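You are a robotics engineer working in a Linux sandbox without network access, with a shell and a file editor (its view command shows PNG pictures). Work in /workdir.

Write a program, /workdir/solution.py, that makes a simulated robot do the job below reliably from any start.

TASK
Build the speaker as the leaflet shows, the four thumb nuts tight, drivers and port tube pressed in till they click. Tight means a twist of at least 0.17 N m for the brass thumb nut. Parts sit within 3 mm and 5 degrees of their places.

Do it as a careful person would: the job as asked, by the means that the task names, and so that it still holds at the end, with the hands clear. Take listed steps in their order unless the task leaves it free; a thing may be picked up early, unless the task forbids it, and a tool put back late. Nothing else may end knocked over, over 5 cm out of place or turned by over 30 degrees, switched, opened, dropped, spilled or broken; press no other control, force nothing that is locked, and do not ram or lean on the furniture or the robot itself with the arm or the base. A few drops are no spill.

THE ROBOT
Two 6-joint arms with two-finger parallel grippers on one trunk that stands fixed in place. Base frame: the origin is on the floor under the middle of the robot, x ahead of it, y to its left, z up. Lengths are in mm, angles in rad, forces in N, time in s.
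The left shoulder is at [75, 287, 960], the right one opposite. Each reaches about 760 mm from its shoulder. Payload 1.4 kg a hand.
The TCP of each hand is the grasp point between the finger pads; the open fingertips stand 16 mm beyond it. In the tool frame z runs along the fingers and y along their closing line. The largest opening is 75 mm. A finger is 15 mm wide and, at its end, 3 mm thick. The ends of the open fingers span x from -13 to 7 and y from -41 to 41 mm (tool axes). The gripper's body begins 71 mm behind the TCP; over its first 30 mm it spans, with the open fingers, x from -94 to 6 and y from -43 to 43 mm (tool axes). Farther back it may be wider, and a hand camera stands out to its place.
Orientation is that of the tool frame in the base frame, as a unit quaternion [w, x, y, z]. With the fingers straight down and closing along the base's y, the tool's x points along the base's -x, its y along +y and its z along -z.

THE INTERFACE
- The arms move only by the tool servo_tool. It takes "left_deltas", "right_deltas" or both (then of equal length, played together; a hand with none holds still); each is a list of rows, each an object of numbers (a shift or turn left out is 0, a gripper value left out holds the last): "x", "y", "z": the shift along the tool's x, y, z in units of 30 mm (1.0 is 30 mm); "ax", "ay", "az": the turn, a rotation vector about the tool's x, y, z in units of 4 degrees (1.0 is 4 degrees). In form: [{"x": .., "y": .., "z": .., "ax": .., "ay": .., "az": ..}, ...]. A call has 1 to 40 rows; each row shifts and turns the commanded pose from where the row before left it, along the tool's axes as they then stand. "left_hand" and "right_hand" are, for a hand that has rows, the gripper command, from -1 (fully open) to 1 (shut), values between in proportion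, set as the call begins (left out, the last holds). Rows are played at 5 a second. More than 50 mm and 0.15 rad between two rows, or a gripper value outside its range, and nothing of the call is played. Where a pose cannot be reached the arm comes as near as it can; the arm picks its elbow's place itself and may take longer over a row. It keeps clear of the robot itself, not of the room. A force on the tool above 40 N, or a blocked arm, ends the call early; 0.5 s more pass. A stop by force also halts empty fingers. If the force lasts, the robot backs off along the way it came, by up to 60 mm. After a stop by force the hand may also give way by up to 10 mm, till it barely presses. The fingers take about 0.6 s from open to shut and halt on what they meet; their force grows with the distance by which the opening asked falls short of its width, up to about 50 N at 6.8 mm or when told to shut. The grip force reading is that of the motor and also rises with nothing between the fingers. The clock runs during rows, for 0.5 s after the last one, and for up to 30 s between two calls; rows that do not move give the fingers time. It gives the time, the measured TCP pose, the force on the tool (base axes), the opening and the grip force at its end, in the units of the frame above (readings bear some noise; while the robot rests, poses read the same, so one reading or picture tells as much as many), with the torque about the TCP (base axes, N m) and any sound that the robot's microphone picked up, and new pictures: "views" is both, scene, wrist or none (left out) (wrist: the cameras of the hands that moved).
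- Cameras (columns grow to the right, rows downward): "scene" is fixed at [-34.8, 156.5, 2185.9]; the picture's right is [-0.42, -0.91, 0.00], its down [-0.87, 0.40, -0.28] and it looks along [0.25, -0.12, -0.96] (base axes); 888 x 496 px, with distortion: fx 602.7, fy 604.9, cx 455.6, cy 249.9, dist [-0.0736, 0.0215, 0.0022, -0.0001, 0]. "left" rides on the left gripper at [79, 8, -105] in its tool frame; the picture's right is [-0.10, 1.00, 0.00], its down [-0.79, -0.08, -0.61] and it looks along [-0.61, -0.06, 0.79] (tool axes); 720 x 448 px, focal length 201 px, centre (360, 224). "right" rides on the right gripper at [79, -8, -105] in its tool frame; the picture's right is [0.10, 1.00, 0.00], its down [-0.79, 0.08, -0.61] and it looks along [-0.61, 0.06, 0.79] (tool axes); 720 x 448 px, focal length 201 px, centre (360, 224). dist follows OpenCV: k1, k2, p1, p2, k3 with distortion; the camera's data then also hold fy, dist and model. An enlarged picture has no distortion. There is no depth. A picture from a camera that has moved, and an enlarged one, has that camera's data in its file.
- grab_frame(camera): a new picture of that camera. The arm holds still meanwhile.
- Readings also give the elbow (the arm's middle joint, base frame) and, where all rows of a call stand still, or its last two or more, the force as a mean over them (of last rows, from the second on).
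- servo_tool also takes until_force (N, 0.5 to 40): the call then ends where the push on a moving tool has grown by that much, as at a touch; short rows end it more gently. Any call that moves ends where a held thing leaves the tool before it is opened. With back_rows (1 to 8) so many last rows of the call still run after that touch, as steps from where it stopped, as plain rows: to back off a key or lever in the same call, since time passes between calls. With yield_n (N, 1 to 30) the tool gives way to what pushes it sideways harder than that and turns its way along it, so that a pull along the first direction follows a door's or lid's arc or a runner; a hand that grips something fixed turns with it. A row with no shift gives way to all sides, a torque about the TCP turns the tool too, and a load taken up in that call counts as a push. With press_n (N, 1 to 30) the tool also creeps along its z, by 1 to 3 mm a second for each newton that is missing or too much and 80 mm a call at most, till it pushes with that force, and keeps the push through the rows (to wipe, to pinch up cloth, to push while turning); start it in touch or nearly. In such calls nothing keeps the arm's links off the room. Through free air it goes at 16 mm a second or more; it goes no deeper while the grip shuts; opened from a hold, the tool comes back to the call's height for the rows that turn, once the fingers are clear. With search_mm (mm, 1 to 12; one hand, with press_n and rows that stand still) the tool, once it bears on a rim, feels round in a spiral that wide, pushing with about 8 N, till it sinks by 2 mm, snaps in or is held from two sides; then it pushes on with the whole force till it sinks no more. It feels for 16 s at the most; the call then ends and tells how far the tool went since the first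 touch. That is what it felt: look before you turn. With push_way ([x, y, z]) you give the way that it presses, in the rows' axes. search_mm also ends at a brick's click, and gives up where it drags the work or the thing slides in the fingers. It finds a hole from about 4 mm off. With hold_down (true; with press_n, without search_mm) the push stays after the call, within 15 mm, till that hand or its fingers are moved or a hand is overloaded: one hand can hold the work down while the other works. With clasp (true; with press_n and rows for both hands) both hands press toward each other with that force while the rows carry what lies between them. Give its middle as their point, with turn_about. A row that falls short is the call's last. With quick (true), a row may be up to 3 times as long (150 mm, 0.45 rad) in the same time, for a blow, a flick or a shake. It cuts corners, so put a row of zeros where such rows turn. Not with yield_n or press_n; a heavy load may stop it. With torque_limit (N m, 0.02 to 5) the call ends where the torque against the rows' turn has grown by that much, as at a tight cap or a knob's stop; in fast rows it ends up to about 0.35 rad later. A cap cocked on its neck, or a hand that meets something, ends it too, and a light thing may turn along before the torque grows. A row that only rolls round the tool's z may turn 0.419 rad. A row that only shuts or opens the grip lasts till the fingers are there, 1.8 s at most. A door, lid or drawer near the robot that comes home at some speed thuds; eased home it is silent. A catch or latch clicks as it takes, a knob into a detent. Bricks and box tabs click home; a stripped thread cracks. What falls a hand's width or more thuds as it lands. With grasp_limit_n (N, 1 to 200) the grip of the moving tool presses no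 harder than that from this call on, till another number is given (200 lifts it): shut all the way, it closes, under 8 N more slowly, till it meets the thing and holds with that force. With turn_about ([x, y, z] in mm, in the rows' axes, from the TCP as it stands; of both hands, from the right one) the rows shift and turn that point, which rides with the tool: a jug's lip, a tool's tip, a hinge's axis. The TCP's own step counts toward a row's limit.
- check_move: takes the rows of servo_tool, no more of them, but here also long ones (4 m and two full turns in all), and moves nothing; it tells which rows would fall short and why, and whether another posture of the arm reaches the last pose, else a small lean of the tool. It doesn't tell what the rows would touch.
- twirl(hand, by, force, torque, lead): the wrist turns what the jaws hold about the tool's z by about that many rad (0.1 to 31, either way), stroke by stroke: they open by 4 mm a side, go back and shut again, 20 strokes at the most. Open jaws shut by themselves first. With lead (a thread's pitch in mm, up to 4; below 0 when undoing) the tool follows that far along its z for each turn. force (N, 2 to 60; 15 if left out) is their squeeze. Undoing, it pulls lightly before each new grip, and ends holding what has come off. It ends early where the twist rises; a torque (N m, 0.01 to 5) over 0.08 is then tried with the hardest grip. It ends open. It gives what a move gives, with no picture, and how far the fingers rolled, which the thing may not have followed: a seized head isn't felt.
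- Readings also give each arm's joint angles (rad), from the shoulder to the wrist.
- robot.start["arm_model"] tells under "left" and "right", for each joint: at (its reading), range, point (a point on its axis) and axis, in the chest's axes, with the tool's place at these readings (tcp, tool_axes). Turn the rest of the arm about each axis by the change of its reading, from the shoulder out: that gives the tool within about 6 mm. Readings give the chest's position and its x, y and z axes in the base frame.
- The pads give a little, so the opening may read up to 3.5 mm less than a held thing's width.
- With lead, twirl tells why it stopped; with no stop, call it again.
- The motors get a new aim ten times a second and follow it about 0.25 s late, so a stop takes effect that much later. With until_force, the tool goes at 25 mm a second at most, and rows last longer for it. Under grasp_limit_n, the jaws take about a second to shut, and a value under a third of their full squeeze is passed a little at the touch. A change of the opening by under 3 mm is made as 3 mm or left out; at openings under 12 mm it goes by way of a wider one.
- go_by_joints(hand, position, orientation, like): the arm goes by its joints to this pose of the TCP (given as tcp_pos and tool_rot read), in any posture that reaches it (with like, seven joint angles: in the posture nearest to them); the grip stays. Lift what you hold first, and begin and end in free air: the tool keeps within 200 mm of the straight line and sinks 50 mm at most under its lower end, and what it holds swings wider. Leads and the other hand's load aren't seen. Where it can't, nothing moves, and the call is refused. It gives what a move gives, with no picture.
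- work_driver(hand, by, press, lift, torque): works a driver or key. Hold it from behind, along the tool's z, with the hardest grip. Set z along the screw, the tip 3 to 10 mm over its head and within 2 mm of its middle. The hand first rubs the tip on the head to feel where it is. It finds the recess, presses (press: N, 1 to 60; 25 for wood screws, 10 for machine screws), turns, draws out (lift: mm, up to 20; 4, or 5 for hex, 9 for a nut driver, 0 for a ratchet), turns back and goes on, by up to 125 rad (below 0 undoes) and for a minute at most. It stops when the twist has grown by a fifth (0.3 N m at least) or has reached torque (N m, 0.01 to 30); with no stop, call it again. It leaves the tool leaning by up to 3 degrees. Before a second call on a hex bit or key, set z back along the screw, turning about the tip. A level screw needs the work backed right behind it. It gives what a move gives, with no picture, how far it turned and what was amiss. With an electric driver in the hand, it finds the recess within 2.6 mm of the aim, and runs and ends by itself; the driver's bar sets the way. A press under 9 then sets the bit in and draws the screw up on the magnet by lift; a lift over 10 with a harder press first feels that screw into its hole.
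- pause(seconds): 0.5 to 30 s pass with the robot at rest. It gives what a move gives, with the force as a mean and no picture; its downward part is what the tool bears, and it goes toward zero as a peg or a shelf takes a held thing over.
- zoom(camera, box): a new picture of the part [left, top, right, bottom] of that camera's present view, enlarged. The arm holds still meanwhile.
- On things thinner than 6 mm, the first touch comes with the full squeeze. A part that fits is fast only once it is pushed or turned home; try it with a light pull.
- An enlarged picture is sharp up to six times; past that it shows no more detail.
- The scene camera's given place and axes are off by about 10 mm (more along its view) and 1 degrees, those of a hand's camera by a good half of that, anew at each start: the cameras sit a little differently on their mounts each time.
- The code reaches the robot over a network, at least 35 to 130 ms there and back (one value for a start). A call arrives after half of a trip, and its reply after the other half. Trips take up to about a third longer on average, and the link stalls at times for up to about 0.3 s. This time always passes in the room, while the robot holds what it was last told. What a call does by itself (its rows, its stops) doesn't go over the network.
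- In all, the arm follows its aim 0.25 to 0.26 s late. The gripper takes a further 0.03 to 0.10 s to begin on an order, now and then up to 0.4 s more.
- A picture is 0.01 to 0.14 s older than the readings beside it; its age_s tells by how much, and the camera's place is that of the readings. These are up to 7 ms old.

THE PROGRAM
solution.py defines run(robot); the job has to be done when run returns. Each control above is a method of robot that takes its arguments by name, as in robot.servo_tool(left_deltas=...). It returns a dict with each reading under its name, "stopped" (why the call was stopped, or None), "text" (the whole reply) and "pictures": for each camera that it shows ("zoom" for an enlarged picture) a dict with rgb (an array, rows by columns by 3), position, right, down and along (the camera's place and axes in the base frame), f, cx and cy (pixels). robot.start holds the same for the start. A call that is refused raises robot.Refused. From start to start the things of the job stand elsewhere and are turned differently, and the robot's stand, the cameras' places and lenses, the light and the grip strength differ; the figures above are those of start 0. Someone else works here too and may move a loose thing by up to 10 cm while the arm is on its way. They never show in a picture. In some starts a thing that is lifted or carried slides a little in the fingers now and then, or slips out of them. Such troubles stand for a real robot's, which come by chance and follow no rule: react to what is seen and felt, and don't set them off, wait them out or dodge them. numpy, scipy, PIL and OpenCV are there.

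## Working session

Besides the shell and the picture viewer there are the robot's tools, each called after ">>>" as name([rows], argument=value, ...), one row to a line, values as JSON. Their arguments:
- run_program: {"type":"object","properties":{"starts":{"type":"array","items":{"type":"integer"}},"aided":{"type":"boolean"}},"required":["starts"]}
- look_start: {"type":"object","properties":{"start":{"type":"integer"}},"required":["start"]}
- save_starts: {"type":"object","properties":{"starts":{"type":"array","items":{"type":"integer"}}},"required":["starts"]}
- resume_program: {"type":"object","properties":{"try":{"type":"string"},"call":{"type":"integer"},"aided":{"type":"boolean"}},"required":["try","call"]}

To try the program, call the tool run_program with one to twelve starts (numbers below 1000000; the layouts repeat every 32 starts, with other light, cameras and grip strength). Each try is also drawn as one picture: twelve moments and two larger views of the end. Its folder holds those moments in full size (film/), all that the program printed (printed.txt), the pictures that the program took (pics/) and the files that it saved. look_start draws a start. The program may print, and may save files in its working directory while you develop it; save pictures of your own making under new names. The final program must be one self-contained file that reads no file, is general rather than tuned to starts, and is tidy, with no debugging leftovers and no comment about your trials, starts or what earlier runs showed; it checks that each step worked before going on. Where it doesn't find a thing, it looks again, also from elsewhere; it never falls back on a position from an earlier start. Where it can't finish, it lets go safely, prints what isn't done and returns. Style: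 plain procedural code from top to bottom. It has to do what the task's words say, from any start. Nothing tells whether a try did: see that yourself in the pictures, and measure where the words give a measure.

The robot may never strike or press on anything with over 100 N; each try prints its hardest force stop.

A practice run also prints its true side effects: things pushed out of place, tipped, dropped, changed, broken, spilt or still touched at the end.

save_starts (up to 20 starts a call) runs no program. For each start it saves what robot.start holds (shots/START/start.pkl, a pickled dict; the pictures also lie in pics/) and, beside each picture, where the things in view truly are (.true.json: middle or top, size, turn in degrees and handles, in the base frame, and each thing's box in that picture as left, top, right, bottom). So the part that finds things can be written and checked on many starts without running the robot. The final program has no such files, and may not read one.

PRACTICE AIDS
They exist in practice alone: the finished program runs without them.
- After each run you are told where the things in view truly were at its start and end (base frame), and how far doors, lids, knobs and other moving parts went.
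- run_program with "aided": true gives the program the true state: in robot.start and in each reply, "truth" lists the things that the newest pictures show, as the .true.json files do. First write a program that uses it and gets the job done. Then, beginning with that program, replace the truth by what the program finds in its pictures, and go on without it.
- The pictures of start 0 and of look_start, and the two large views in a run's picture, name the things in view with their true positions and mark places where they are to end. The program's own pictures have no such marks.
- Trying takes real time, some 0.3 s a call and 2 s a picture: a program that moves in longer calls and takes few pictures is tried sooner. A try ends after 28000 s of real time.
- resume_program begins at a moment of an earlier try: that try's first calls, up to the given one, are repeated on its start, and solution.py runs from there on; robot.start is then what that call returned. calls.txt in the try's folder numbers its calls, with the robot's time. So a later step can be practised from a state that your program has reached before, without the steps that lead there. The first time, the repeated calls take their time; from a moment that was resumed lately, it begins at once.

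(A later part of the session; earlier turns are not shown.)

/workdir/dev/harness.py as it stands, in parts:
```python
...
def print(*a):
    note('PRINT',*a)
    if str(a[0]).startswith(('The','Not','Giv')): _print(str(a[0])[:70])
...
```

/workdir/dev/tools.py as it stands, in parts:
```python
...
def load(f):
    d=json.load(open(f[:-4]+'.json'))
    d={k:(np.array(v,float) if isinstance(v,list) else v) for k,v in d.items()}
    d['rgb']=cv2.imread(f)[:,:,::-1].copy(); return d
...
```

```bash
cd /workdir && cat src/e_moving.py; cat src/j_building.py | head -230
```

```text
# ---------------------------------------------------------------- moving

MAP_CORNER, MAP_SIZE = np.array([60, -760]), np.array([860, 1520])
SWING = np.array([0.45, 0.0, 0.0, 0.0, -0.5, 0.6])
PARKED = {'left': np.array([-45.0, -25, 110, 72, 0, 0]), 'right': np.array([55.0, -25, 110, 72, 0, 0])}


def call(name, **arguments):
    try:
        reply = getattr(cell.robot, name)(**arguments)
    except cell.robot.Refused as refusal:
        raise Trouble(f'{name} was refused: {refusal}') from None
    if reply.get('time_s') is not None:
        cell.readings.update(reply)
    cell.sounds += str(reply.get('heard') or '')
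    return reply


def read_tool(hand):
    axes = Rotation.from_quat(np.roll(cell.readings[hand + '_tool_rot'], -1)).as_matrix()
    return frame(cell.readings[hand + '_tcp_pos'], axes)


def tool(hand):
    return true_tool(hand, cell.flaws[hand], read_tool(hand))


def width(hand):
    return cell.readings[hand + '_width']


def stance(x, y, z, yaw, tilt):
    """The tool pointing down, its fingertips tilted away from its camera's side."""
    return shift(x, y, z) @ spin('z', yaw) @ spin('y', 180 - tilt)


def height_map(things, margin):
    """The height of whatever lies within the margin of each square millimetre."""
    solids = [apply(thing.pose, solid) for thing in things for solid in thing.kind.solids]
    heights = np.full(MAP_SIZE, TABLE, 'float32')
    for solid in sorted(solids, key=lambda corners: corners[:, 2].max()):
        outline = cv2.convexHull(np.round(solid[:, :2] - MAP_CORNER)[:, ::-1].astype('int32'))
        cv2.fillConvexPoly(heights, outline, float(solid[:, 2].max()))
    return cv2.dilate(heights, cv2.getStructuringElement(cv2.MORPH_ELLIPSE, (2 * margin + 1,) * 2))


def headroom(heights, poses, points):
    """How far points that ride on these poses could be lowered before they touch."""
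    room = []
    for some in np.array_split(np.float32(poses), 1 + len(poses) // 300):
        placed = np.float32(points) @ some[:, :3, :3].transpose(0, 2, 1) + some[:, None, :3, 3]
        x, y = (np.clip(placed[..., k] - (MAP_CORNER[k] - 0.5), 0, MAP_SIZE[k] - 1).astype('int32') for k in (0, 1))
        room.append((placed[..., 2] - heights[x, y]).min(1))
    return np.concatenate(room)


def arm_room(hand, heights, tools, points):
    """The headroom of points that ride on the tool, and of the motor that stands out from the wrist's bend."""
    bends = FEET[hand] @ links(solve_joints(inv(FEET[hand]) @ tools))[2]
    return np.minimum(headroom(heights, tools, points), headroom(heights, bends, MOTOR_POINTS))


def standing(*left_out):
    return [thing for thing in cell.things if thing is not cell.held and thing not in left_out]


def aims_for(hand, way, extra=0.0):
    """The commands that bring the tool to these poses, given how far the soft joints lagged last."""
    joints = joints_for(hand, np.asarray(way), JOINT_LOW[2] - 8) + cell.lags[hand] + extra
    return FEET[hand] @ links(np.clip(joints, JOINT_LOW - (0, 0, 16, 0, 0, 0), JOINT_HIGH))[-1]


def servo(hand, aims, pace=30.0, opening=None, rest=1, **options):
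    """Play the way through these commanded poses, at most that many mm a row. Tells whether the torque limit ended it."""
    rows, last = [], cell.aims[hand]
    for aim in aims:
        distance, angle = gap(last, aim)
        count = int(max(distance / pace, angle / min(pace / 2, 24 if 'quick' in options else 8))) + 1
        step = twist_between(last, aim) / count
        for k in range(count):
            back = nudge(last, step * k)[:3, :3].T
            values = np.r_[back @ step[:3] / 30, np.degrees(back @ step[3:]) / 4]
            rows.append(dict(zip(('x', 'y', 'z', 'ax', 'ay', 'az'), values.tolist())))
        last = aim
    rows += [{'x': 0.0}] * rest
    if opening is not None:
        options[hand + '_hand'] = float(np.clip(1 - opening / 37.5, -1, 1))
    for first in range(0, len(rows), 40):
        reply = call('servo_tool', **{hand + '_deltas': rows[first:first + 40]}, **options)
        if reply['stopped'] or len(aims) and 'out of reach' in reply['text']:
            if "robot's body" in reply['text']:
                away_from_chest = dict(zip('xyz', read_tool(hand)[0, :3].tolist()))
                call('servo_tool', **{hand + '_deltas': [away_from_chest]})
            cell.aims[hand] = read_tool(hand)
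            if reply['stopped'] and 'torque_limit' in options:
                return True
            raise Trouble(reply['stopped'] or 'the arm falls short')
    cell.aims[hand] = last
    return False


def renew_aim(hand):
    """A stop leaves the commanded pose unknown by some mm; in free air, set it outright."""
    aim = cell.aims[hand]
    call('go_by_joints', hand=hand, position=aim[:3, 3].tolist(), like=list(cell.readings[hand + '_joint angles']),
         orientation=np.roll(Rotation.from_matrix(aim[:3, :3]).as_quat(), 1).tolist())


def grip(hand, opening, force=200):
    servo(hand, [], opening=opening, rest=2 if force > 50 else 5, grasp_limit_n=force)


def note_lag(hand, trust=1.0):
    aim, read = (solve_joints(inv(FEET[hand]) @ pose) for pose in (cell.aims[hand], read_tool(hand)))
    cell.lags[hand] += trust * (aim - read - cell.lags[hand])


def push(hand, *way, pace=5.0, **options):
    return servo(hand, aims_for(hand, way), pace, **options)


def come_down(hand, goal, drop, pace, way=(), **options):
    """Come to a pose from above and from one side, so that each joint's play is taken up the same way every time."""
    down = shift(z=[drop, drop - 1, 7, 4.5, 2.5, 1, 0]) @ goal
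    aims = aims_for(hand, [*way, down[0], *down])
    aims[-8] = aims_for(hand, down[0], SWING)
    servo(hand, aims, pace, **options)


def settle(hand, goal, way=(), pace=15.0, trust=0.6, **options):
    """Come to a pose in free air, and learn the joints' lag there."""
    come_down(hand, goal, 11, pace, way, **options)
    note_lag(hand, trust)


def park(hand):
    travel(hand, tool_for(hand, PARKED[hand]), 40)


def travel(hand, goal, opening=None):
    """Go to a pose by way of the joints, over everything that stands in between."""
    if leeway(hand, goal) < -12:
        raise Trouble('a place is out of reach')
    if cell.active != hand:
        park(cell.active)
    cell.active = hand
    start, end = joints_for(hand, tool(hand)), joints_for(hand, goal)
    way = tool_for(hand, np.linspace(start, end, int(np.abs((end - start) / (1, 1, 1, 1.5, 1.5, 1.7)).max() / 4.2) + 2))
    points = hand_points(max(width(hand), opening or 0))
    if cell.held:
        points = np.vstack([points, apply(cell.in_hand, cell.held.kind.points)])
    needed = way[:, 2, 3] + np.maximum(18 - arm_room(hand, height_map(standing(), 14), way, points), 0)
    apart = np.abs(np.subtract.outer(*[np.arange(len(way))] * 2))
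    way[:, 2, 3] = (needed - 25 * np.maximum(apart - 1, 0)).max(1)
    way = way if way[-1, 2, 3] > goal[2, 3] + 11 else way[:-1]
    settle(hand, goal, way, 32.0 if cell.held else 45.0, 1.0, opening=opening)


# ---------------------------------------------------------------- the steps of the leaflet

ASIDES = np.mgrid[-5:5:41j, -5:5:41j].reshape(2, -1).T
ATTEMPTS = 24
STUD_TOUCH, NUT_SEAT, PITCH = 5.9, 27.0, 1.0
SNUG, TIGHT = 0.25, 0.42
PRESS_OPENINGS = {WOOFER: 47, TWEETER: 30, TUBE: 26}
GIVE = np.array([0.7, 0.7, 0.7, 4.0, 4.0, 4.0])  # degrees per N m


def over(place, height):
    """The tool's pose that holds the part that high over its place in the cabinet."""
    return cell.cabinet.pose @ shift(z=height) @ place @ inv(cell.in_hand)


def off_place(hand, place):
    """How far the middle of the held part is from its place, along the cabinet's axes."""
    centre = cell.held.kind.middle
    return apply(inv(cell.cabinet.pose) @ tool(hand) @ cell.in_hand, centre) - apply(place, centre)


def line_up(hand, place, height, within):
    for more in np.arange(5) * 0.2:
        settle(hand, over(place, height))
        if np.hypot(*off_place(hand, place)[:2]) < within + more:
            break


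def look_and_line_up(hand, step, place):
    if not check_hold(hand) or not fits_between(hand, over(place, step.rests), cell.span, -6):
        raise Trouble(f'the {step.kind.name} has slid in the hand')
    settle(hand, over(place, step.engages[0] + 4))
    check_speaker(hand)


def sink(hand, step, place):
    """Push a part that has engaged on down to where it rests. Tells whether it got there."""
    for extra in (0, 4, 8):
        push(hand, over(place, (step.rests or -3) - extra), pace=6)
        if off_place(hand, place)[2] < step.rests + np.clip((step.engages[1] - step.rests) / 3, 2.4, 5):
            return True
        check_hold(hand)
    return False


def feel_stud(hand, step, place):
    """Touch a stud's top with the rim of the nut's hub. Gives the place, corrected along the line of sight by the height that was felt."""
    pose = inv(cell.cabinet.pose) @ tool(hand)
    ray = place[:3, 3] - apply(pose, cell.mounts[hand][:3, 3])
    slope = unit(ray[:2]) * min(np.hypot(*ray[:2]) / -ray[2], 0.85)
    for side in (4.5, -4.5, 0):
        aside = shift(*side * unit(pose[:2, 1])) @ place
        line_up(hand, aside, step.engages[0] + 5, 1.5)
        push(hand, over(aside, step.engages[0] - 9), pace=2.5)
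        error = off_place(hand, place)[2] - STUD_TOUCH
        push(hand, over(aside, step.engages[0] + 9), pace=12, rest=0)
        if abs(error) < 4.5:
            return shift(*-error * slope, error) @ place
    raise Trouble('the stud was not felt where it was seen')


def odds_left(step, tried):
    """What a failed try with the part at this offset leaves of the odds of each aside. How deep the brace got tells in which direction it is off."""
    along, across = np.exp(-((ASIDES - tried[:2]) / step.within) ** 2).T
    if step.kind is not BRACE:
        return 1 - 0.55 * along * across
    return (1 - 0.55 * along) * (0.5 + across ** 0.3) if tried[2] < np.mean(step.engages) else 1 - 0.55 * across


def enter(hand, step, place):
    """Lower the held part gently where it is likeliest to go in, and so on, until it sinks to where it rests."""
    top, bottom = step.engages
    chance, drift = (1 + (ASIDES ** 2).sum(1) / 8) ** -2.5, np.zeros(2)
    for peck in range(24):
        aside = shift(*ASIDES[chance.argmax()] - drift)
        if peck % 4 == 0:
            look_and_line_up(hand, step, aside @ place)
            goal = feel_stud(hand, step, place) if step.kind is NUT else place
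        aim = aside @ goal
        if peck % 4 or step.kind is NUT or np.hypot(*off_place(hand, aim)[:2]) > step.within:
            line_up(hand, aim, top + 4, step.within)
        first = off_place(hand, goal)
        push(hand, over(aim, bottom - step.lead), pace=2.5)
        if step.kind is BRACE:
            first = off_place(hand, goal)
            drift += 0.25 * (first[:2] - aside[:2, 3] - drift)
        if step.wiggle and off_place(hand, goal)[2] > bottom - 2.5:
            push(hand, *(over(aim @ spin('z', side * step.wiggle), bottom - step.lead) for side in (1, -1, 0)), pace=2)
        last = off_place(hand, goal)
        if last[2] < bottom - 2.5 and sink(hand, step, goal):
            return
        if not holding(hand):
            break
        chance *= odds_left(step, first) * odds_left(step, last)
        push(hand, over(aim, top + 8), pace=12, rest=0)
    raise Trouble(f'the {step.kind.name} does not go in')


def confirm(hand, thing, place, slack):
    """See that a part that was let go sits at its place."""
    thing.pose = cell.cabinet.pose @ place
    if thing.kind is not BAFFLE:
        check_speaker(hand)
        thing.pose = cell.cabinet.pose @ place
    view = look(hand, thing)
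    seated = refit([view], thing, 3, [3, 3, 0.3, 0.3, 0.3, 3])
    found = refit([view], thing, 9, [6, 6, 4, 8, 8, 8])
    found = seated if seated.share > 0.8 * found.share else found
    if found.share < 0.4:
        forget(thing)
        raise Trouble(f'the {thing.kind.name} is not seen at its place')
    if np.any(np.greater(gap(found.pose, thing.pose), (slack, 5))):
        thing.pose, thing.place, thing.inspected = found.pose, None, True
        raise Trouble(f'the {thing.kind.name} is off its place')
    thing.place = place


def fit_in(hand, step, place):
    """Bring the held part to its place in the speaker."""
    thing = cell.held
    clear = max(step.engages[0], -apply(place, thing.kind.points)[:, 2].min()) + 20
    travel(hand, over(place, clear))
    check_speaker(hand, 8)
    enter(hand, step, place)
    let_go(hand, step.gape, 55 - min(place[2, 3], 0) / 2)
    confirm(hand, thing, place, step.slack)


def bring(step, place):
    """Move the best placed loose part one stage on toward a place. Tells whether it is there."""
    goal = cell.cabinet.pose @ shift(z=step.rests) @ place
    plans = []
    for thing in sorted(loose(step.kind), key=lambda thing: gap(thing.pose, goal)[0]):
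        if fallen(step.kind) and not thing.inspected and not inspect(thing):
            forget(thing)
            return False
        plans.append((plan_move(thing, goal[None], step.gape), thing))
        if plans[-1][0].merit > 0.1:
            break
    plan, thing = max(plans, key=lambda entry: entry[0].merit)
    if plan.ease < 0.03 or plan.merit <= 0:
        plan = plan_rough(thing) or plan
    if plan.merit <= 0:
        forget(thing)
        raise Trouble(f'no way was found to bring a {step.kind.name} to its place')
    place = place @ inv(goal) @ plan.goal
    if not take(thing, plan, step.force):
        return False
    if plan.final:
        fit_in(plan.hand, step, place)
    else:
        set_down(plan.hand, plan.goal)
    cell.bad_grasps.pop()
    return plan.final


def bring_cabinet():
    """Move the cabinet one stage on toward where the whole job is in reach. Tells whether it is there."""
    find_missing()
    plan = plan_cabinet()
    if plan is None or plan.merit <= 0:
        return True
    if take(cell.cabinet, plan):
        set_down(plan.hand, plan.goal)
        cell.bad_grasps.pop()
    return False


def look_over(pad):
    """A pad lies loose between its ribs. Before the cabinet is closed, see that it has stayed there."""
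    tools, _, worth = viewpoints(pad)
    hand, choice = best_of(tools, 60, worth)
    if hand is None:
        raise Trouble('a damping pad is out of sight')
    travel(hand, tools[choice], 60)
    check_speaker(hand, 8)
    confirm(hand, pad, pad.place, 2.5)
    return True


def come_to_nut(hand, nut, grasp):
    travel(hand, shift(z=25) @ nut.pose @ grasp, opening=NUT_OPENING)
    check_speaker(hand, 8)
    if refit([look(hand, nut)], nut, 4, [3, 3, 2, 1, 1, 1]).share < 0.4:
        forget(nut)
        raise Trouble('a thumb nut is gone from its stud')
    settle(hand, nut.pose @ grasp)


def run_down(hand, nut, arc):
    """Turn a nut stroke by stroke until it bites. Its thread also gives a jolt as it catches, which does not count."""
    come_to_nut(hand, nut, arc[0])
    for _ in range(int(8 * 48 / len(arc))):
        tools, to_go = nut.pose @ arc, nut.place[2, 3] - NUT_SEAT
        bites = push(hand, tools[0], *tools[::2], pace=32, opening=0, rest=0, quick=True, torque_limit=SNUG if to_go < 4.5 else 2.5 * SNUG)
        reached = gap(tools, tool(hand))[1].argmin()
        nut.place = shift(z=-min(reached / 48 * PITCH, to_go)) @ nut.place
        nut.pose = cell.cabinet.pose @ nut.place
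        if bites:
            break
        push(hand, tools[reached], *tools[reached:0:-3], tools[0], pace=48, opening=NUT_OPENING, rest=0, quick=True)
    grip(hand, NUT_OPENING)
    push(hand, shift(z=25) @ tool(hand), pace=12, rest=0)
    renew_aim(hand)


def tighten(nut):
    """Run a nut down, then turn it on in small steps, reading the twist at rest. Tells whether it is tight."""
    hand, arc = plan_arc(nut)
    run_down(hand, nut, arc)
    come_to_nut(hand, nut, arc[0])
    grip(hand, 0)
    for grasp in arc[1:9]:
        push(hand, nut.pose @ grasp, pace=10, rest=2)
        nut.done = cell.readings[hand + '_wrist_torque'][2] > TIGHT
        if nut.done:
            break
    grip(hand, NUT_OPENING)
    push(hand, shift(z=30) @ tool(hand), pace=12)
    found = refit([look(hand, nut)], nut, 4, [3, 3, 3, 1, 1, 1])
    nut.done &= (inv(cell.cabinet.pose) @ found.pose)[2, 3] < NUT_SEAT + 2.5
    return nut.done


def bear_down(hand, goal):
    """Press the fingertips down at this pose, harder and harder until something clicks. Each joint is led by as much as it gives way.
    Tells where along the closing line the load lay."""
    heights = apply(links(joints_for(hand, goal) + np.vstack([np.eye(6), np.zeros(6)]))[-1], (0, 0, 16))[:, 2]
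    levers = np.degrees(heights[6] - heights[:6]) / 1000
    settle(hand, shift(z=7) @ goal)
```

```bash
cd /workdir && ls runs/063_start500/pics | wc -l; ls runs/063_start500/pics | tail -150 | tr '\n' ' '; echo; cat runs/063_start500/printed.txt; awk '{print}' runs/063_start500/calls.txt | sed -n '735,800p' | tr '\n' ';'
```

```text
626
805_zoom.json 805_zoom.png 807_zoom.json 807_zoom.png 809_zoom.json 809_zoom.png 812_zoom.json 812_zoom.png 814_zoom.json 814_zoom.png 817_zoom.json 817_zoom.png 819_zoom.json 819_zoom.png 821_zoom.json 821_zoom.png 823_zoom.json 823_zoom.png 825_zoom.json 825_zoom.png 827_zoom.json 827_zoom.png 829_zoom.json 829_zoom.png 831_zoom.json 831_zoom.png 833_zoom.json 833_zoom.png 836_zoom.json 836_zoom.png 838_zoom.json 838_zoom.png 840_zoom.json 840_zoom.png 843_zoom.json 843_zoom.png 846_zoom.json 846_zoom.png 849_zoom.json 849_zoom.png 851_zoom.json 851_zoom.png 853_zoom.json 853_zoom.png 855_zoom.json 855_zoom.png 857_zoom.json 857_zoom.png 859_zoom.json 859_zoom.png 861_zoom.json 861_zoom.png 863_zoom.json 863_zoom.png 865_zoom.json 865_zoom.png 867_zoom.json 867_zoom.png 870_zoom.json 870_zoom.png 872_zoom.json 872_zoom.png 874_zoom.json 874_zoom.png 877_zoom.json 877_zoom.png 879_zoom.json 879_zoom.png 881_zoom.json 881_zoom.png 883_zoom.json 883_zoom.png 885_zoom.json 885_zoom.png 887_zoom.json 887_zoom.png 889_zoom.json 889_zoom.png 891_zoom.json 891_zoom.png 894_zoom.json 894_zoom.png 896_zoom.json 896_zoom.png 898_zoom.json 898_zoom.png 900_zoom.json 900_zoom.png 902_zoom.json 902_zoom.png 904_zoom.json 904_zoom.png 906_zoom.json 906_zoom.png 910_zoom.json 910_zoom.png 912_zoom.json 912_zoom.png 914_zoom.json 914_zoom.png 916_zoom.json 916_zoom.png 918_zoom.json 918_zoom.png 920_zoom.json 920_zoom.png 922_zoom.json 922_zoom.png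 924_zoom.json 924_zoom.png 927_zoom.json 927_zoom.png 929_zoom.json 929_zoom.png 931_zoom.json 931_zoom.png 934_zoom.json 934_zoom.png 936_zoom.json 936_zoom.png 940_zoom.json 940_zoom.png 942_zoom.json 942_zoom.png 944_zoom.json 944_zoom.png 946_zoom.json 946_zoom.png 948_zoom.json 948_zoom.png 950_zoom.json 950_zoom.png 952_zoom.json 952_zoom.png 954_zoom.json 954_zoom.png 957_zoom.json 957_zoom.png 959_zoom.json 959_zoom.png 961_zoom.json 961_zoom.png 963_zoom.json 963_zoom.png 965_zoom.json 965_zoom.png 967_zoom.json 967_zoom.png 969_zoom.json 969_zoom.png 
stopped in row 6 (left hand): the held thing left the tool; the commanded pose is now the measured one; trying again
stopped in row 6 (right hand): the held thing left the tool; the commanded pose is now the measured one; trying again
stopped in row 8 (right hand): the held thing left the tool; the commanded pose is now the measured one; trying again
Giving up: a tweeter was not found
Not done: tweeter, port tube
735 1955.3 s zoom;736 1962.0 s servo_tool;737 1962.1 s zoom;738 1966.2 s servo_tool;739 1966.3 s zoom;740 1972.2 s servo_tool;741 1972.3 s zoom;742 1978.8 s servo_tool;743 1978.9 s zoom;744 1983.4 s servo_tool;745 1983.6 s zoom;746 1989.3 s servo_tool;747 1989.4 s zoom;748 2012.2 s servo_tool;749 2017.9 s servo_tool;750 2018.0 s zoom;751 2024.2 s servo_tool;752 2024.3 s zoom;753 2028.8 s servo_tool;754 2028.9 s zoom;755 2035.2 s servo_tool;756 2035.4 s zoom;757 2039.5 s servo_tool;758 2039.6 s zoom;759 2045.5 s servo_tool;760 2045.6 s zoom;761 2052.1 s servo_tool;762 2052.2 s zoom;763 2056.7 s servo_tool;764 2056.8 s zoom;765 2062.6 s servo_tool;766 2062.8 s zoom;767 2090.0 s servo_tool;768 2090.1 s zoom;769 2095.0 s servo_tool;770 2095.3 s zoom;771 2102.8 s servo_tool;772 2109.7 s servo_tool;773 2109.8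 s zoom;774 2114.3 s servo_tool;775 2114.4 s zoom;776 2119.3 s servo_tool;777 2119.4 s zoom;778 2126.8 s servo_tool;779 2134.1 s servo_tool;780 2134.2 s zoom;781 2139.3 s servo_tool;782 2139.4 s zoom;783 2147.0 s servo_tool;784 2153.9 s servo_tool;785 2154.0 s zoom;786 2159.3 s servo_tool;787 2159.4 s zoom;788 2167.4 s servo_tool;789 2167.5 s zoom;790 2171.4 s servo_tool;791 2171.5 s zoom;792 2177.4 s servo_tool;793 2177.5 s zoom;794 2182.3 s servo_tool;795 2182.4 s zoom;796 2186.9 s servo_tool;797 2187.0 s zoom;798 2192.7 s servo_tool;799 2192.8 s zoom;800 2220.8 s servo_tool;
```

```bash
cd /workdir && cat > dev/t4.py <<'EOF'
import json, glob, sys, re
run=sys.argv[1]
calls=[l.split() for l in open(f'runs/{run}/calls.txt')]
print([ (c[0],c[1]) for c in calls if c[3]=='go_by_joints'])
fs=sorted(glob.glob(f'runs/{run}/pics/*.json'), key=lambda f:int(f.split('/')[-1].split('_')[0]))
lo,hi=int(sys.argv[2]),int(sys.argv[3])
for f in fs:
    n=int(f.split('/')[-1].split('_')[0])
    if lo<=n<=hi:
        d=json.load(open(f)); print(f.split('/')[-1], [round(v) for v in d['position']], round(d['f']), d.get('time_s'))
EOF
python3 dev/t4.py 063_start500 630 740; cat runs/063_start500/pics/805_zoom.json; python3 dev/t4.py 063_start503 0 0
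```

```text
[('44', '126.7'), ('255', '552.7'), ('381', '875.4'), ('418', '976.2'), ('456', '1081.4'), ('492', '1178.9'), ('575', '1350.8'), ('904', '2639.1')]
631_zoom.json [372, -52, 1014] 201 None
633_zoom.json [-30, 382, 2124] 559 None
635_zoom.json [421, -37, 941] 700 None
637_zoom.json [439, -236, 903] 821 None
640_zoom.json [555, -173, 936] 694 None
643_zoom.json [-30, 382, 2124] 559 None
645_zoom.json [478, -112, 956] 201 None
646_zoom.json [478, -112, 956] 1205 None
652_zoom.json [509, -118, 829] 1205 None
658_zoom.json [501, -130, 847] 1033 None
660_zoom.json [-30, 382, 2124] 559 None
662_zoom.json [354, -34, 918] 820 None
665_zoom.json [504, -148, 876] 1032 None
668_zoom.json [447, 150, 917] 915 None
670_zoom.json [-30, 382, 2124] 559 None
672_zoom.json [193, 329, 943] 683 None
674_zoom.json [239, 486, 947] 793 None
676_zoom.json [297, 258, 913] 879 None
678_zoom.json [454, 381, 903] 893 None
680_zoom.json [328, 546, 936] 738 None
682_zoom.json [255, 429, 822] 1146 None
684_zoom.json [340, 16, 908] 898 None
686_zoom.json [448, 149, 903] 873 None
689_zoom.json [520, 36, 956] 662 None
692_zoom.json [201, 201, 1098] 201 None
694_zoom.json [236, 0, 1090] 201 None
696_zoom.json [426, 197, 1059] 201 None
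698_zoom.json [378, 170, 1026] 201 None
700_zoom.json [395, 140, 1056] 201 None
702_zoom.json [299, 366, 1045] 201 None
705_zoom.json [404, -247, 945] 709 None
707_zoom.json [424, -446, 911] 810 None
709_zoom.json [301, -339, 869] 1194 None
713_zoom.json [444, 319, 834] 1065 None
715_zoom.json [420, 162, 1054] 897 None
719_zoom.json [412, -53, 931] 823 None
721_zoom.json [204, -220, 1096] 201 None
723_zoom.json [231, -19, 1085] 201 None
725_zoom.json [444, -196, 1061] 201 None
727_zoom.json [381, -191, 1026] 201 None
729_zoom.json [376, -147, 1058] 201 None
731_zoom.json [309, -384, 1043] 201 None
734_zoom.json [216, -76, 1008] 796 None
736_zoom.json [380, -111, 1008] 835 None
739_zoom.json [291, 140, 1008] 878 None
{"position": [376.5, 172.5, 1023.3], "right": [0.0626, 0.998, 0.0044], "down": [0.5928, -0.0407, 0.8043], "along": [0.803, -0.0477, -0.5941], "f": 200.9, "cx": 360.0, "cy": 224.0, "age_s": 0.093}[('339', '710.1'), ('776', '2348.0')]
000_left.json [192, 31, 1092] 201 None
000_scene.json [83, 150, 2193] 634 None
000_right.json [209, -278, 1090] 201 None
```

```bash
cd /workdir && cat src/h_planning.py
```

```text
# ---------------------------------------------------------------- planning

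HOVER = 50.0
GAPE = 14.0
APPROACHES = [(1.0, GAPE, 0.5), (0.22, GAPE, -2.5), (0.17, 8, 0.5), (0.06, GAPE, -6), (0.03, 5, -6)]  # appeal, gape, least headroom
DETOUR = 0.45
NUT_OPENING = 38.0


def clearance_maps(*left_out):
    return [(worth, height_map(standing(*left_out), margin)) for worth, margin in ((0.4, 1), (0.75, 4), (1.0, 8))]


def tilt_of(tools):
    return np.degrees(np.arccos(np.clip(-tools[..., 2, 2], -1, 1)))


def comfort(hand, tools, opening, maps, least=0.5):
    """From 1 down to 0: how well the hand can come straight down to these poses."""
    merit = np.zeros(len(tools))
    which = np.flatnonzero((tools[:, 2, 2] < -0.62) & (np.abs(tools[:, 2, 1]) < 0.36) & (apply(tools, -WRIST_TO_TCP)[:, 1] < cell.wall - 125))
    joints = np.minimum(leeway(hand, tools[which]), leeway(hand, shift(z=HOVER) @ tools[which]))
    which, joints = which[joints > 0], joints[joints > 0]
    clear = which
    merit[which] = 0.0 if maps else 1.0
    for worth, heights in maps:
        clear = clear[arm_room(hand, heights, tools[clear], hand_points(opening)) > least]
        merit[clear] = worth
    merit[which] *= (1 - np.exp(-joints / 7)) * (1 - np.maximum(tilt_of(tools[which]) - 8, 0) / 100 - np.abs(tools[which, 2, 1]))
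    return merit


def best_of(tools, opening, worth, *left_out):
    """The hand, and the number of the pose, that is best to go to from where the hands stand. The hand is None if neither can."""
    maps = clearance_maps(*left_out)
    ease = np.array([worth * comfort(hand, tools, opening, maps) * (1.2 if hand == cell.active else 1) / (1 + gap(tools, tool(hand))[1] / 300)
                     for hand in HANDS])
    side, choice = np.unravel_index(ease.argmax(), ease.shape)
    return HANDS[side] if ease.max() > 0 else None, choice


def holds(kind):
    """Every way to hold a kind of thing: the hand, the span and the tool's pose in the thing's frame."""
    return [(hand, span, grasp) for hand in HANDS for span, grasps in kind.grips for grasp in grasps]


def comforts(kind, poses, gape, maps=(), least=0.5):
    """The comfort of each hold (last axis) on a thing at these poses (first axis) in each of its symmetries."""
    poses = product(poses, kind.symmetry)
    merit = [comfort(hand, product(poses, grasps), span + gape, maps, least).reshape(-1, len(kind.symmetry), len(grasps))
             for hand in HANDS for span, grasps in kind.grips]
    return np.concatenate(merit, -1)


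def hold_tools(kind, poses):
    """The tool's poses that go with the comforts."""
    return product(poses, kind.symmetry, [grasp for _, _, grasp in holds(kind)]).reshape(len(poses), len(kind.symmetry), -1, 4, 4)


def luck(tools):
    """1, halved for each time that the tool has failed near these poses."""
    return 0.5 ** sum(np.less(np.transpose(gap(tools, bad)), (20, 25)).all(-1) for bad in cell.bad_grasps)


def catches_rim(tools, openings):
    """Whether the fingertips, as they close from these openings, might pinch a board's rim as well."""
    tips = (tools @ shift(y=np.linspace(-0.5, 0.5, 15)[:, None] * openings, z=16))[..., :3, 3]
    on_boards = np.array([apply(inv(board.pose), tips) for board in cell.boards])
    from_rim = np.abs((np.abs(on_boards[..., :2]) - (157, 137)).max(-1))
    return ((from_rim < 5) & (on_boards[..., 2] < 8.5)).any((0, 1))


def takes(thing, gape, maps, least):
    """The merit of each hold on a thing where it lies: its comfort, the camera's view of the thing, and how it has worked so far."""
    merit = comforts(thing.kind, thing.pose[None], gape, maps, least)[0]
    tools = hold_tools(thing.kind, thing.pose[None])[0][merit > 0]
    openings = np.array([span + gape for _, span, _ in holds(thing.kind)])[np.nonzero(merit > 0)[1]]
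    eyes = apply(shift(z=HOVER) @ tools, cell.mounts['left'][:3, 3] * (1, 0, 1))
    sight = np.linspace(tools[:, :3, 3] + 10 * UP, eyes, 30).reshape(-1, 3)
    seen = (headroom(maps[0][1], shift(*sight.T), np.zeros((1, 3))) > 0).reshape(30, -1).all(0)
    merit[merit > 0] *= np.where(seen, 1, 0.4) * np.where(catches_rim(tools, openings), 0.15, 1) * luck(tools)
    return merit


def free_poses(thing, step, margin, stages=None):
    """Poses in which a thing can be set down between the boards or on the right one."""
    left, right = (board.pose[:3, 3] for board in cell.boards)
    spots = [shift(x, y, support((x, y, 0))) for x in np.arange(cell.table_front + 45, right[0] + 120, step)
             for y in np.arange(right[1] - 100, left[1] - 160, step)]
    poses = product(spots, thing.kind.stages if stages is None else stages)
    corners = apply(poses, np.vstack(thing.kind.solids)[::3])
    on_table = corners[..., 0].min(1) > cell.table_front + 12
    poses = poses[on_table]
    return poses[headroom(height_map(standing(thing), margin), poses, thing.kind.points) > -2]


def at_rest(kind, pose):
    """A part that is let go leaning a little tips upright."""
    return level(pose, support(pose[:3, 3]) + kind.rests[0][2, 3]) if 0.9 < pose[2, 2] < 0.99 else pose


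def plan_move(thing, goals, gape, worth=1.0):
    """The first move on a thing's best way to one of the goals, with stops on the table to change the hold."""
    kind, maps = thing.kind, clearance_maps(thing)
    ways = [(takes(thing, take_gape, maps, least), appeal, take_gape, least) for appeal, take_gape, least in APPROACHES]
    take, _, take_gape, least = max(ways, key=lambda way: way[0].max() * way[1])
    put = comforts(kind, goals, gape, maps) * np.reshape(worth, (-1, 1, 1))
    if kind is not CABINET:
        put *= np.interp(tilt_of(hold_tools(kind, goals)) - 8 * (kind.symmetry is not ROUND), (20, 38, 52), (1, 0.12, 0.02))
    places, last = goals, len(goals)
    if (take.max(0) * put.max((0, 1))).max() < DETOUR * 0.7:
        stops = free_poses(thing, 45, 12)
        stops = np.random.default_rng(0).permutation(stops)[:300]
        there, again = (comforts(kind, poses, GAPE, maps) for poses in (stops, [at_rest(kind, stop) for stop in stops]))
        onward = put.max((0, 1))
        for _ in range(4):
            via = there * DETOUR * (again * onward).max((1, 2), keepdims=True, initial=0)
            onward = np.maximum(onward, via.max((0, 1), initial=0))
        places, put = np.vstack([goals, stops]), np.vstack([put, via])
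    merit = take.max(0) * put
    place, turn, hold = np.unravel_index(merit.argmax(), merit.shape)
    hand, span, grasp = holds(kind)[hold]
    return SimpleNamespace(hand=hand, span=span, grasp=grasp, relabel=kind.symmetry[take[:, hold].argmax()], merit=merit.max(), ease=take.max(),
                           opening=min(span + take_gape, 75), least=least, goal=places[place] @ kind.symmetry[turn], final=place < last)


def plan_rough(thing):
    """A move for a part that none of its grips fits: across its middle anyhow, and onto open ground as it lies. None if there is none."""
    at, points = middle(thing), apply(thing.pose, thing.kind.points)
    tools = product(shift(*at), turns(24), spin('y', 180 - np.r_[-15:50:10, 50]), shift(z=[-12, -20]))
    spans = 2 * np.abs(apply(inv(tools), points)[..., 1]).max(1)
    stops = free_poses(thing, 45, 25, product(turns(12), shift(-at[0], -at[1], -points[:, 2].min()), thing.pose))
    for spare, opening in np.mgrid[10:0:-7, 25:76:5].reshape(2, -1).T.tolist():
        hand, choice = best_of(tools, opening, luck(tools) * (spans < opening - spare), thing)
        if hand and len(stops):
            grasp = inv(thing.pose) @ tools[choice]
            return SimpleNamespace(hand=hand, span=spans[choice], grasp=grasp, relabel=np.eye(4), opening=opening, least=0, final=False,
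                                   goal=stops[comfort(hand, stops @ grasp, opening, clearance_maps(thing)).argmax()], merit=1.0)
    return None


def plan_cabinet():
    """The cabinet's next move to where all of the job is in good reach, or None if it may stay."""
    cabinet = cell.cabinet
    places = np.vstack([cabinet.pose[None], free_poses(cabinet, 15, 7)])
    studs = apply(places, np.c_[STUDS, np.zeros(4)])
    far = np.min([np.linalg.norm((studs - foot[:3, 3])[..., :2], axis=-1) for foot in FEET.values()], 0).max(1)
    worth = np.clip((560 - far) / 120, 0.02, 1) * np.clip((studs[..., 0].min(1) - 225) / 50, 0.02, 1)
    worth[1:] *= np.where(headroom(height_map([part for kind in STEPS for part in loose(kind)], 22), places[1:], CABINET.points) > -2, 1, 0.75)
    for thing in cell.things:
        if thing.kind in (BAFFLE, BRACE):
            take = comforts(thing.kind, thing.pose[None], GAPE).max(1)
            worth *= (take * comforts(thing.kind, places @ STEPS[thing.kind].places[0], GAPE).max(1)).max(1) / max(take.max(), 0.01)
    if worth[0] > 0.6 * worth.max():
        return None
    best = np.argsort(-worth)[:200]
    return plan_move(cabinet, places[best], GAPE, (worth[best] / worth.max()) ** 2)


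def plan_stop(hand):
    """The best pose in which to set the held thing down as it is held now. The brace's holder is too narrow for that."""
    thing = cell.held
    stops = product([*free_poses(thing, 45, 12), *[cell.taken_from] * (thing.kind is not BRACE)], thing.kind.symmetry)
    merit = comfort(hand, stops @ inv(cell.in_hand), width(hand) + 10, clearance_maps())
    merit *= np.exp(-np.linalg.norm(stops[:, :2, 3] - cell.taken_from[:2, 3], axis=1) / 300)
    return stops[merit.argmax()] if merit.max() > 0 else cell.taken_from


def plan_arc(nut):
    """The hand that can turn a nut farthest in one stroke, and its holds on the nut along that stroke."""
    heights = height_map(standing(nut), 3)
    arcs = []
    for lean in (0, 10, 20, 30):
        grasps = product(shift(z=-5), spin('z', np.arange(0, -720, -7.5)), spin('y', 180 - lean), shift(z=-12))
        tools = nut.pose @ grasps
        for hand in HANDS:
            clear = arm_room(hand, heights, tools, hand_points(NUT_OPENING)) > 0
            room = np.minimum(leeway(hand, tools), leeway(hand, shift(z=25) @ tools))
            runs, count = ndimage.label(clear & (room > 4))
            arcs += [(np.minimum(room, 15)[runs == run].sum() * (1 - lean / 60), hand, grasps[runs == run])
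                     for run in range(1, count + 1) if np.sum(runs == run) > 5]
    if not arcs:
        raise Trouble('a thumb nut is out of reach')
    return max(arcs, key=lambda arc: arc[0])[1:]
```

```bash
cd /workdir && python3 dev/t4.py 063_start500 595 636; sed -n '560,582p' runs/063_start500/calls.txt | tr '\n' ';'; echo; python3 dev/t4.py 063_start503 330 375;  sed -n '326,346p' runs/063_start503/calls.txt | tr '\n' ';'
```

```text
[('44', '126.7'), ('255', '552.7'), ('381', '875.4'), ('418', '976.2'), ('456', '1081.4'), ('492', '1178.9'), ('575', '1350.8'), ('904', '2639.1')]
599_zoom.json [269, 35, 1028] 335 None
600_zoom.json [269, 35, 1028] 729 None
602_zoom.json [268, 42, 1010] 314 None
609_zoom.json [270, 42, 1022] 323 None
610_zoom.json [270, 42, 1022] 1031 None
612_zoom.json [234, 47, 976] 276 None
620_zoom.json [-30, 382, 2124] 559 None
622_zoom.json [387, -178, 948] 201 None
623_zoom.json [387, -178, 948] 1037 None
631_zoom.json [372, -52, 1014] 201 None
633_zoom.json [-30, 382, 2124] 559 None
635_zoom.json [421, -37, 941] 700 None
560 1319.6 s servo_tool;561 1321.0 s servo_tool;562 1322.5 s servo_tool;563 1324.9 s servo_tool;564 1332.4 s servo_tool;565 1332.5 s zoom;566 1338.4 s servo_tool;567 1338.5 s zoom;568 1338.6 s zoom;569 1342.0 s servo_tool;570 1343.7 s servo_tool;571 1345.5 s servo_tool;572 1347.7 s servo_tool;573 1349.0 s servo_tool;574 1350.0 s servo_tool;575 1350.8 s go_by_joints;576 1350.9 s zoom;577 1357.0 s servo_tool;578 1357.1 s zoom;579 1365.3 s servo_tool;580 1365.4 s zoom;581 1371.4 s servo_tool;582 1371.5 s zoom;
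[('339', '710.1'), ('776', '2348.0')]
330_zoom.json [252, -33, 967] 350 None
347_zoom.json [252, -33, 970] 1205 None
350_zoom.json [252, -34, 968] 347 None
362_zoom.json [256, -34, 1009] 362 None
363_zoom.json [256, -34, 1009] 1205 None
365_zoom.json [83, 150, 2193] 606 None
367_zoom.json [161, -484, 891] 201 None
368_zoom.json [161, -484, 891] 1205 None
371_zoom.json [83, 150, 2193] 606 None
373_zoom.json [203, -445, 922] 201 None
374_zoom.json [203, -445, 922] 1205 None
326 678.7 s zoom;327 678.9 s zoom;328 685.1 s servo_tool;329 685.2 s zoom;330 697.1 s servo_tool;331 697.2 s zoom;332 697.4 s zoom;333 700.8 s servo_tool;334 702.0 s servo_tool;335 703.8 s servo_tool;336 705.7 s servo_tool;337 706.9 s servo_tool;338 709.3 s servo_tool;339 710.1 s go_by_joints;340 710.2 s zoom;341 715.7 s servo_tool;342 715.8 s zoom;343 721.7 s servo_tool;344 721.8 s zoom;345 728.3 s servo_tool;346 728.4 s zoom;
```

```bash
cd /workdir && cat > dev/t5.py <<'EOF'
import numpy as np
D={501:dict(n=[(509,-33),(265,-125),(513,-113),(261,-45)],h=-177,p=[(338,-80),(480,-75)],x=(432,-77),b=(390,-79),w=[(470,-75),(356,-80)],t=(413,-78),u=(295,-84)),
502:dict(n=[(489,17),(302,197),(372,235),(419,-21)],h=-62,p=[(420,63),(350,191)],x=(374,147),b=(395,109),w=[(357,180),(411,80)],t=(384,130),u=(439,26)),
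504:dict(n=[(452,-191),(379,59),(459,57),(372,-189)],h=-92,p=[(414,-115),(418,28)],x=(417,-21),b=(416,-64),w=[(418,17),(415,-97)],t=(416,-40),u=(413,-158)),
505:dict(n=[(444,131),(361,-116),(441,-117),(364,132)],h=-91,p=[(401,-42),(403,102)],x=(403,52),b=(403,9),w=[(403,90),(402,-24)],t=(402,33),u=(401,-85)),
506:dict(n=[(358,-193),(283,56),(278,-192),(363,54)],h=-91,p=[(320,-119),(322,26)],x=(321,-24),b=(321,-66),w=[(322,15),(320,-99)],t=(321,-42),u=(319,-160)),
507:dict(n=[(355,-181),(282,69),(362,67),(275,-179)],h=-91,p=[(317,-105),(321,38)],x=(320,-11),b=(319,-55),w=[(321,26),(318,-88)],t=(320,-31),u=(317,-149)),
508:dict(n=[(378,-54),(300,194),(380,194),(298,-54)],h=-90,p=[(338,20),(338,163)],x=(339,114),b=(340,72),w=[(340,153),(339,39)],t=(339,96),u=(338,-22)),
509:dict(n=[(260,152),(505,241),(257,232),(508,161)],h=-178,p=[(333,193),(476,199)],x=(428,198),b=(385,196),w=[(465,200),(351,195)],t=(408,197),u=(291,193)),
510:dict(n=[(291,128),(440,-86),(368,152),(364,-109)],h=-73,p=[(380,-27),(336,111)],x=(352,64),b=(365,23),w=[(342,100),(376,-9)],t=(359,46),u=(393,-67)),
511:dict(n=[(379,175),(299,175),(379,-73),(299,-73)],h=-90,p=[(339,2),(340,145)],x=(338,96),b=(339,54),w=[(339,134),(339,20)],t=(339,77),u=(339,-41))}
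for s,d in D.items():
    n=np.array(d['n'],float); c=n.mean(0)
    u=np.linalg.svd(n-c)[2][0]; h=np.radians(d['h']); u*=np.sign(u@[np.cos(h),np.sin(h)]); R=np.array([u,[-u[1],u[0]]])
    f=lambda p: np.round(R@(np.array(p)-c),1)
    print(s,'pad miss',[round(float(np.linalg.norm(f(p)-(g,0))),1) for p,g in zip(d['p'],(50,-94))],'xo',f(d['x']),'brace',f(d['b']),'w',[f(p).tolist() for p in d['w']],f(d['t']),f(d['u']))
EOF
python3 dev/t5.py; python3 dev/t4.py 063_start510 60 260 | cut -c1-400
```

```text
501 pad miss [1.7, 1.0] xo [-45.    0.2] brace [-3.   0.1] w [[-83.1, 0.0], [31.0, -0.5]] [-26.    0.3] [92.1  0.6]
502 pad miss [0.9, 1.6] xo [-45.4  -0.1] brace [-2.   0.5] w [[-82.5, 0.6], [31.1, 0.9]] [-25.7   0.7] [91.9  0.1]
504 pad miss [1.0, 0.2] xo [-45.    0.2] brace [-2.   0.4] w [[-83.0, 0.1], [31.0, 0.4]] [-26.   -0.2] [92.   0.1]
505 pad miss [1.0, 0.8] xo [-44.5  -0. ] brace [-1.5  0.5] w [[-82.5, -0.5], [31.5, -0.1]] [-25.5  -0.8] [92.5 -0.4]
506 pad miss [0.5, 0.9] xo [-44.8  -0.4] brace [-2.8  0.4] w [[-83.8, -0.2], [30.3, 0.1]] [-26.8  -0. ] [91.3  0.4]
507 pad miss [1.0, 0.2] xo [-45.    0.2] brace [-1.   0.5] w [[-82.0, 0.2], [32.0, 0.4]] [-25.    0.8] [93.   1.2]
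508 pad miss [0.5, 2.1] xo [-44.   -0.4] brace [-2.  1.] w [[-83.0, 0.3], [31.0, 0.3]] [-26.   -0.2] [92.  -0.2]
509 pad miss [1.7, 1.0] xo [-45.5   0.1] brace [-2.5  0.6] w [[-82.6, -0.5], [31.5, 0.4]] [-25.5   0.4] [91.6  0.2]
510 pad miss [0.5, 2.4] xo [-44.9  -0.7] brace [-1.9 -0.2] w [[-82.3, 0.3], [31.9, 1.0]] [-25.6   0.8] [92.4  0.3]
511 pad miss [1.0, 1.0] xo [-45.  -1.] brace [-3.  0.] w [[-83.0, 0.0], [31.0, 0.0]] [-26.   0.] [92.  0.]
[('79', '195.6'), ('296', '649.5'), ('319', '702.0'), ('342', '755.8'), ('366', '814.8'), ('455', '1026.0'), ('493', '1125.0'), ('532', '1237.0'), ('571', '1337.0'), ('737', '1669.7')]
061_zoom.json [365, -58, 961] 302 None
064_zoom.json [128, 299, 1816] 450 None
066_zoom.json [128, 299, 1816] 450 None
070_zoom.json [254, 303, 913] 201 None
071_zoom.json [254, 303, 913] 886 None
077_zoom.json [248, 47, 950] 278 None
078_zoom.json [248, 47, 950] 912 None
080_zoom.json [246, 45, 869] 214 None
088_zoom.json [244, 47, 937] 262 None
089_zoom.json [245, 47, 937] 1092 None
092_zoom.json [128, 299, 1816] 450 None
096_zoom.json [317, 306, 946] 201 None
097_zoom.json [317, 306, 946] 1081 None
100_zoom.json [317, 307, 998] 201 None
104_zoom.json [128, 299, 1816] 450 None
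106_zoom.json [281, 166, 960] 624 None
109_zoom.json [295, 353, 934] 665 None
111_zoom.json [421, 302, 961] 607 None
115_zoom.json [128, 299, 1816] 450 None
117_zoom.json [376, 321, 950] 201 None
118_zoom.json [376, 321, 950] 1121 None
124_zoom.json [336, 200, 1002] 362 None
125_zoom.json [336, 200, 1002] 949 None
127_zoom.json [336, 199, 921] 308 None
135_zoom.json [337, 199, 988] 355 None
136_zoom.json [337, 199, 988] 1205 None
138_zoom.json [128, 299, 1816] 450 None
141_zoom.json [220, 307, 966] 602 None
143_zoom.json [235, 492, 932] 682 None
146_zoom.json [318, 228, 921] 718 None
148_zoom.json [247, 268, 938] 201 None
149_zoom.json [247, 268, 938] 865 None
155_zoom.json [282, -43, 991] 348 None
156_zoom.json [282, -43, 991] 829 None
158_zoom.json [289, -44, 919] 254 None
167_zoom.json [292, -43, 977] 322 None
168_zoom.json [292, -43, 977] 1136 None
170_zoom.json [128, 299, 1816] 450 None
173_zoom.json [354, 320, 961] 201 None
174_zoom.json [354, 320, 961] 605 None
179_zoom.json [289, 12, 1015] 368 None
180_zoom.json [289, 12, 1015] 517 None
182_zoom.json [287, 12, 993] 331 None
194_zoom.json [289, 10, 987] 319 None
195_zoom.json [289, 10, 987] 695 None
198_zoom.json [288, 30, 958] 313 None
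199_zoom.json [288, 30, 958] 312 None
200_zoom.json [288, 30, 958] 1024 None
203_zoom.json [312, 53, 973] 319 None
204_zoom.json [312, 53, 973] 320 None
205_zoom.json [312, 53, 973] 1205 None
208_zoom.json [128, 299, 1816] 450 None
211_zoom.json [395, 348, 933] 201 None
212_zoom.json [395, 348, 933] 302 None
217_zoom.json [280, 10, 987] 330 None
218_zoom.json [280, 10, 987] 217 None
221_zoom.json [280, 8, 969] 299 None
242_zoom.json [281, 8, 985] 312 None
244_zoom.json [128, 299, 1816] 450 None
247_zoom.json [389, -121, 920] 201 None
248_zoom.json [389, -121, 920] 1205 None
254_zoom.json [369, -147, 991] 364 None
255_zoom.json [369, -147, 991] 1205 None
257_zoom.json [369, -143, 974] 346 None
```

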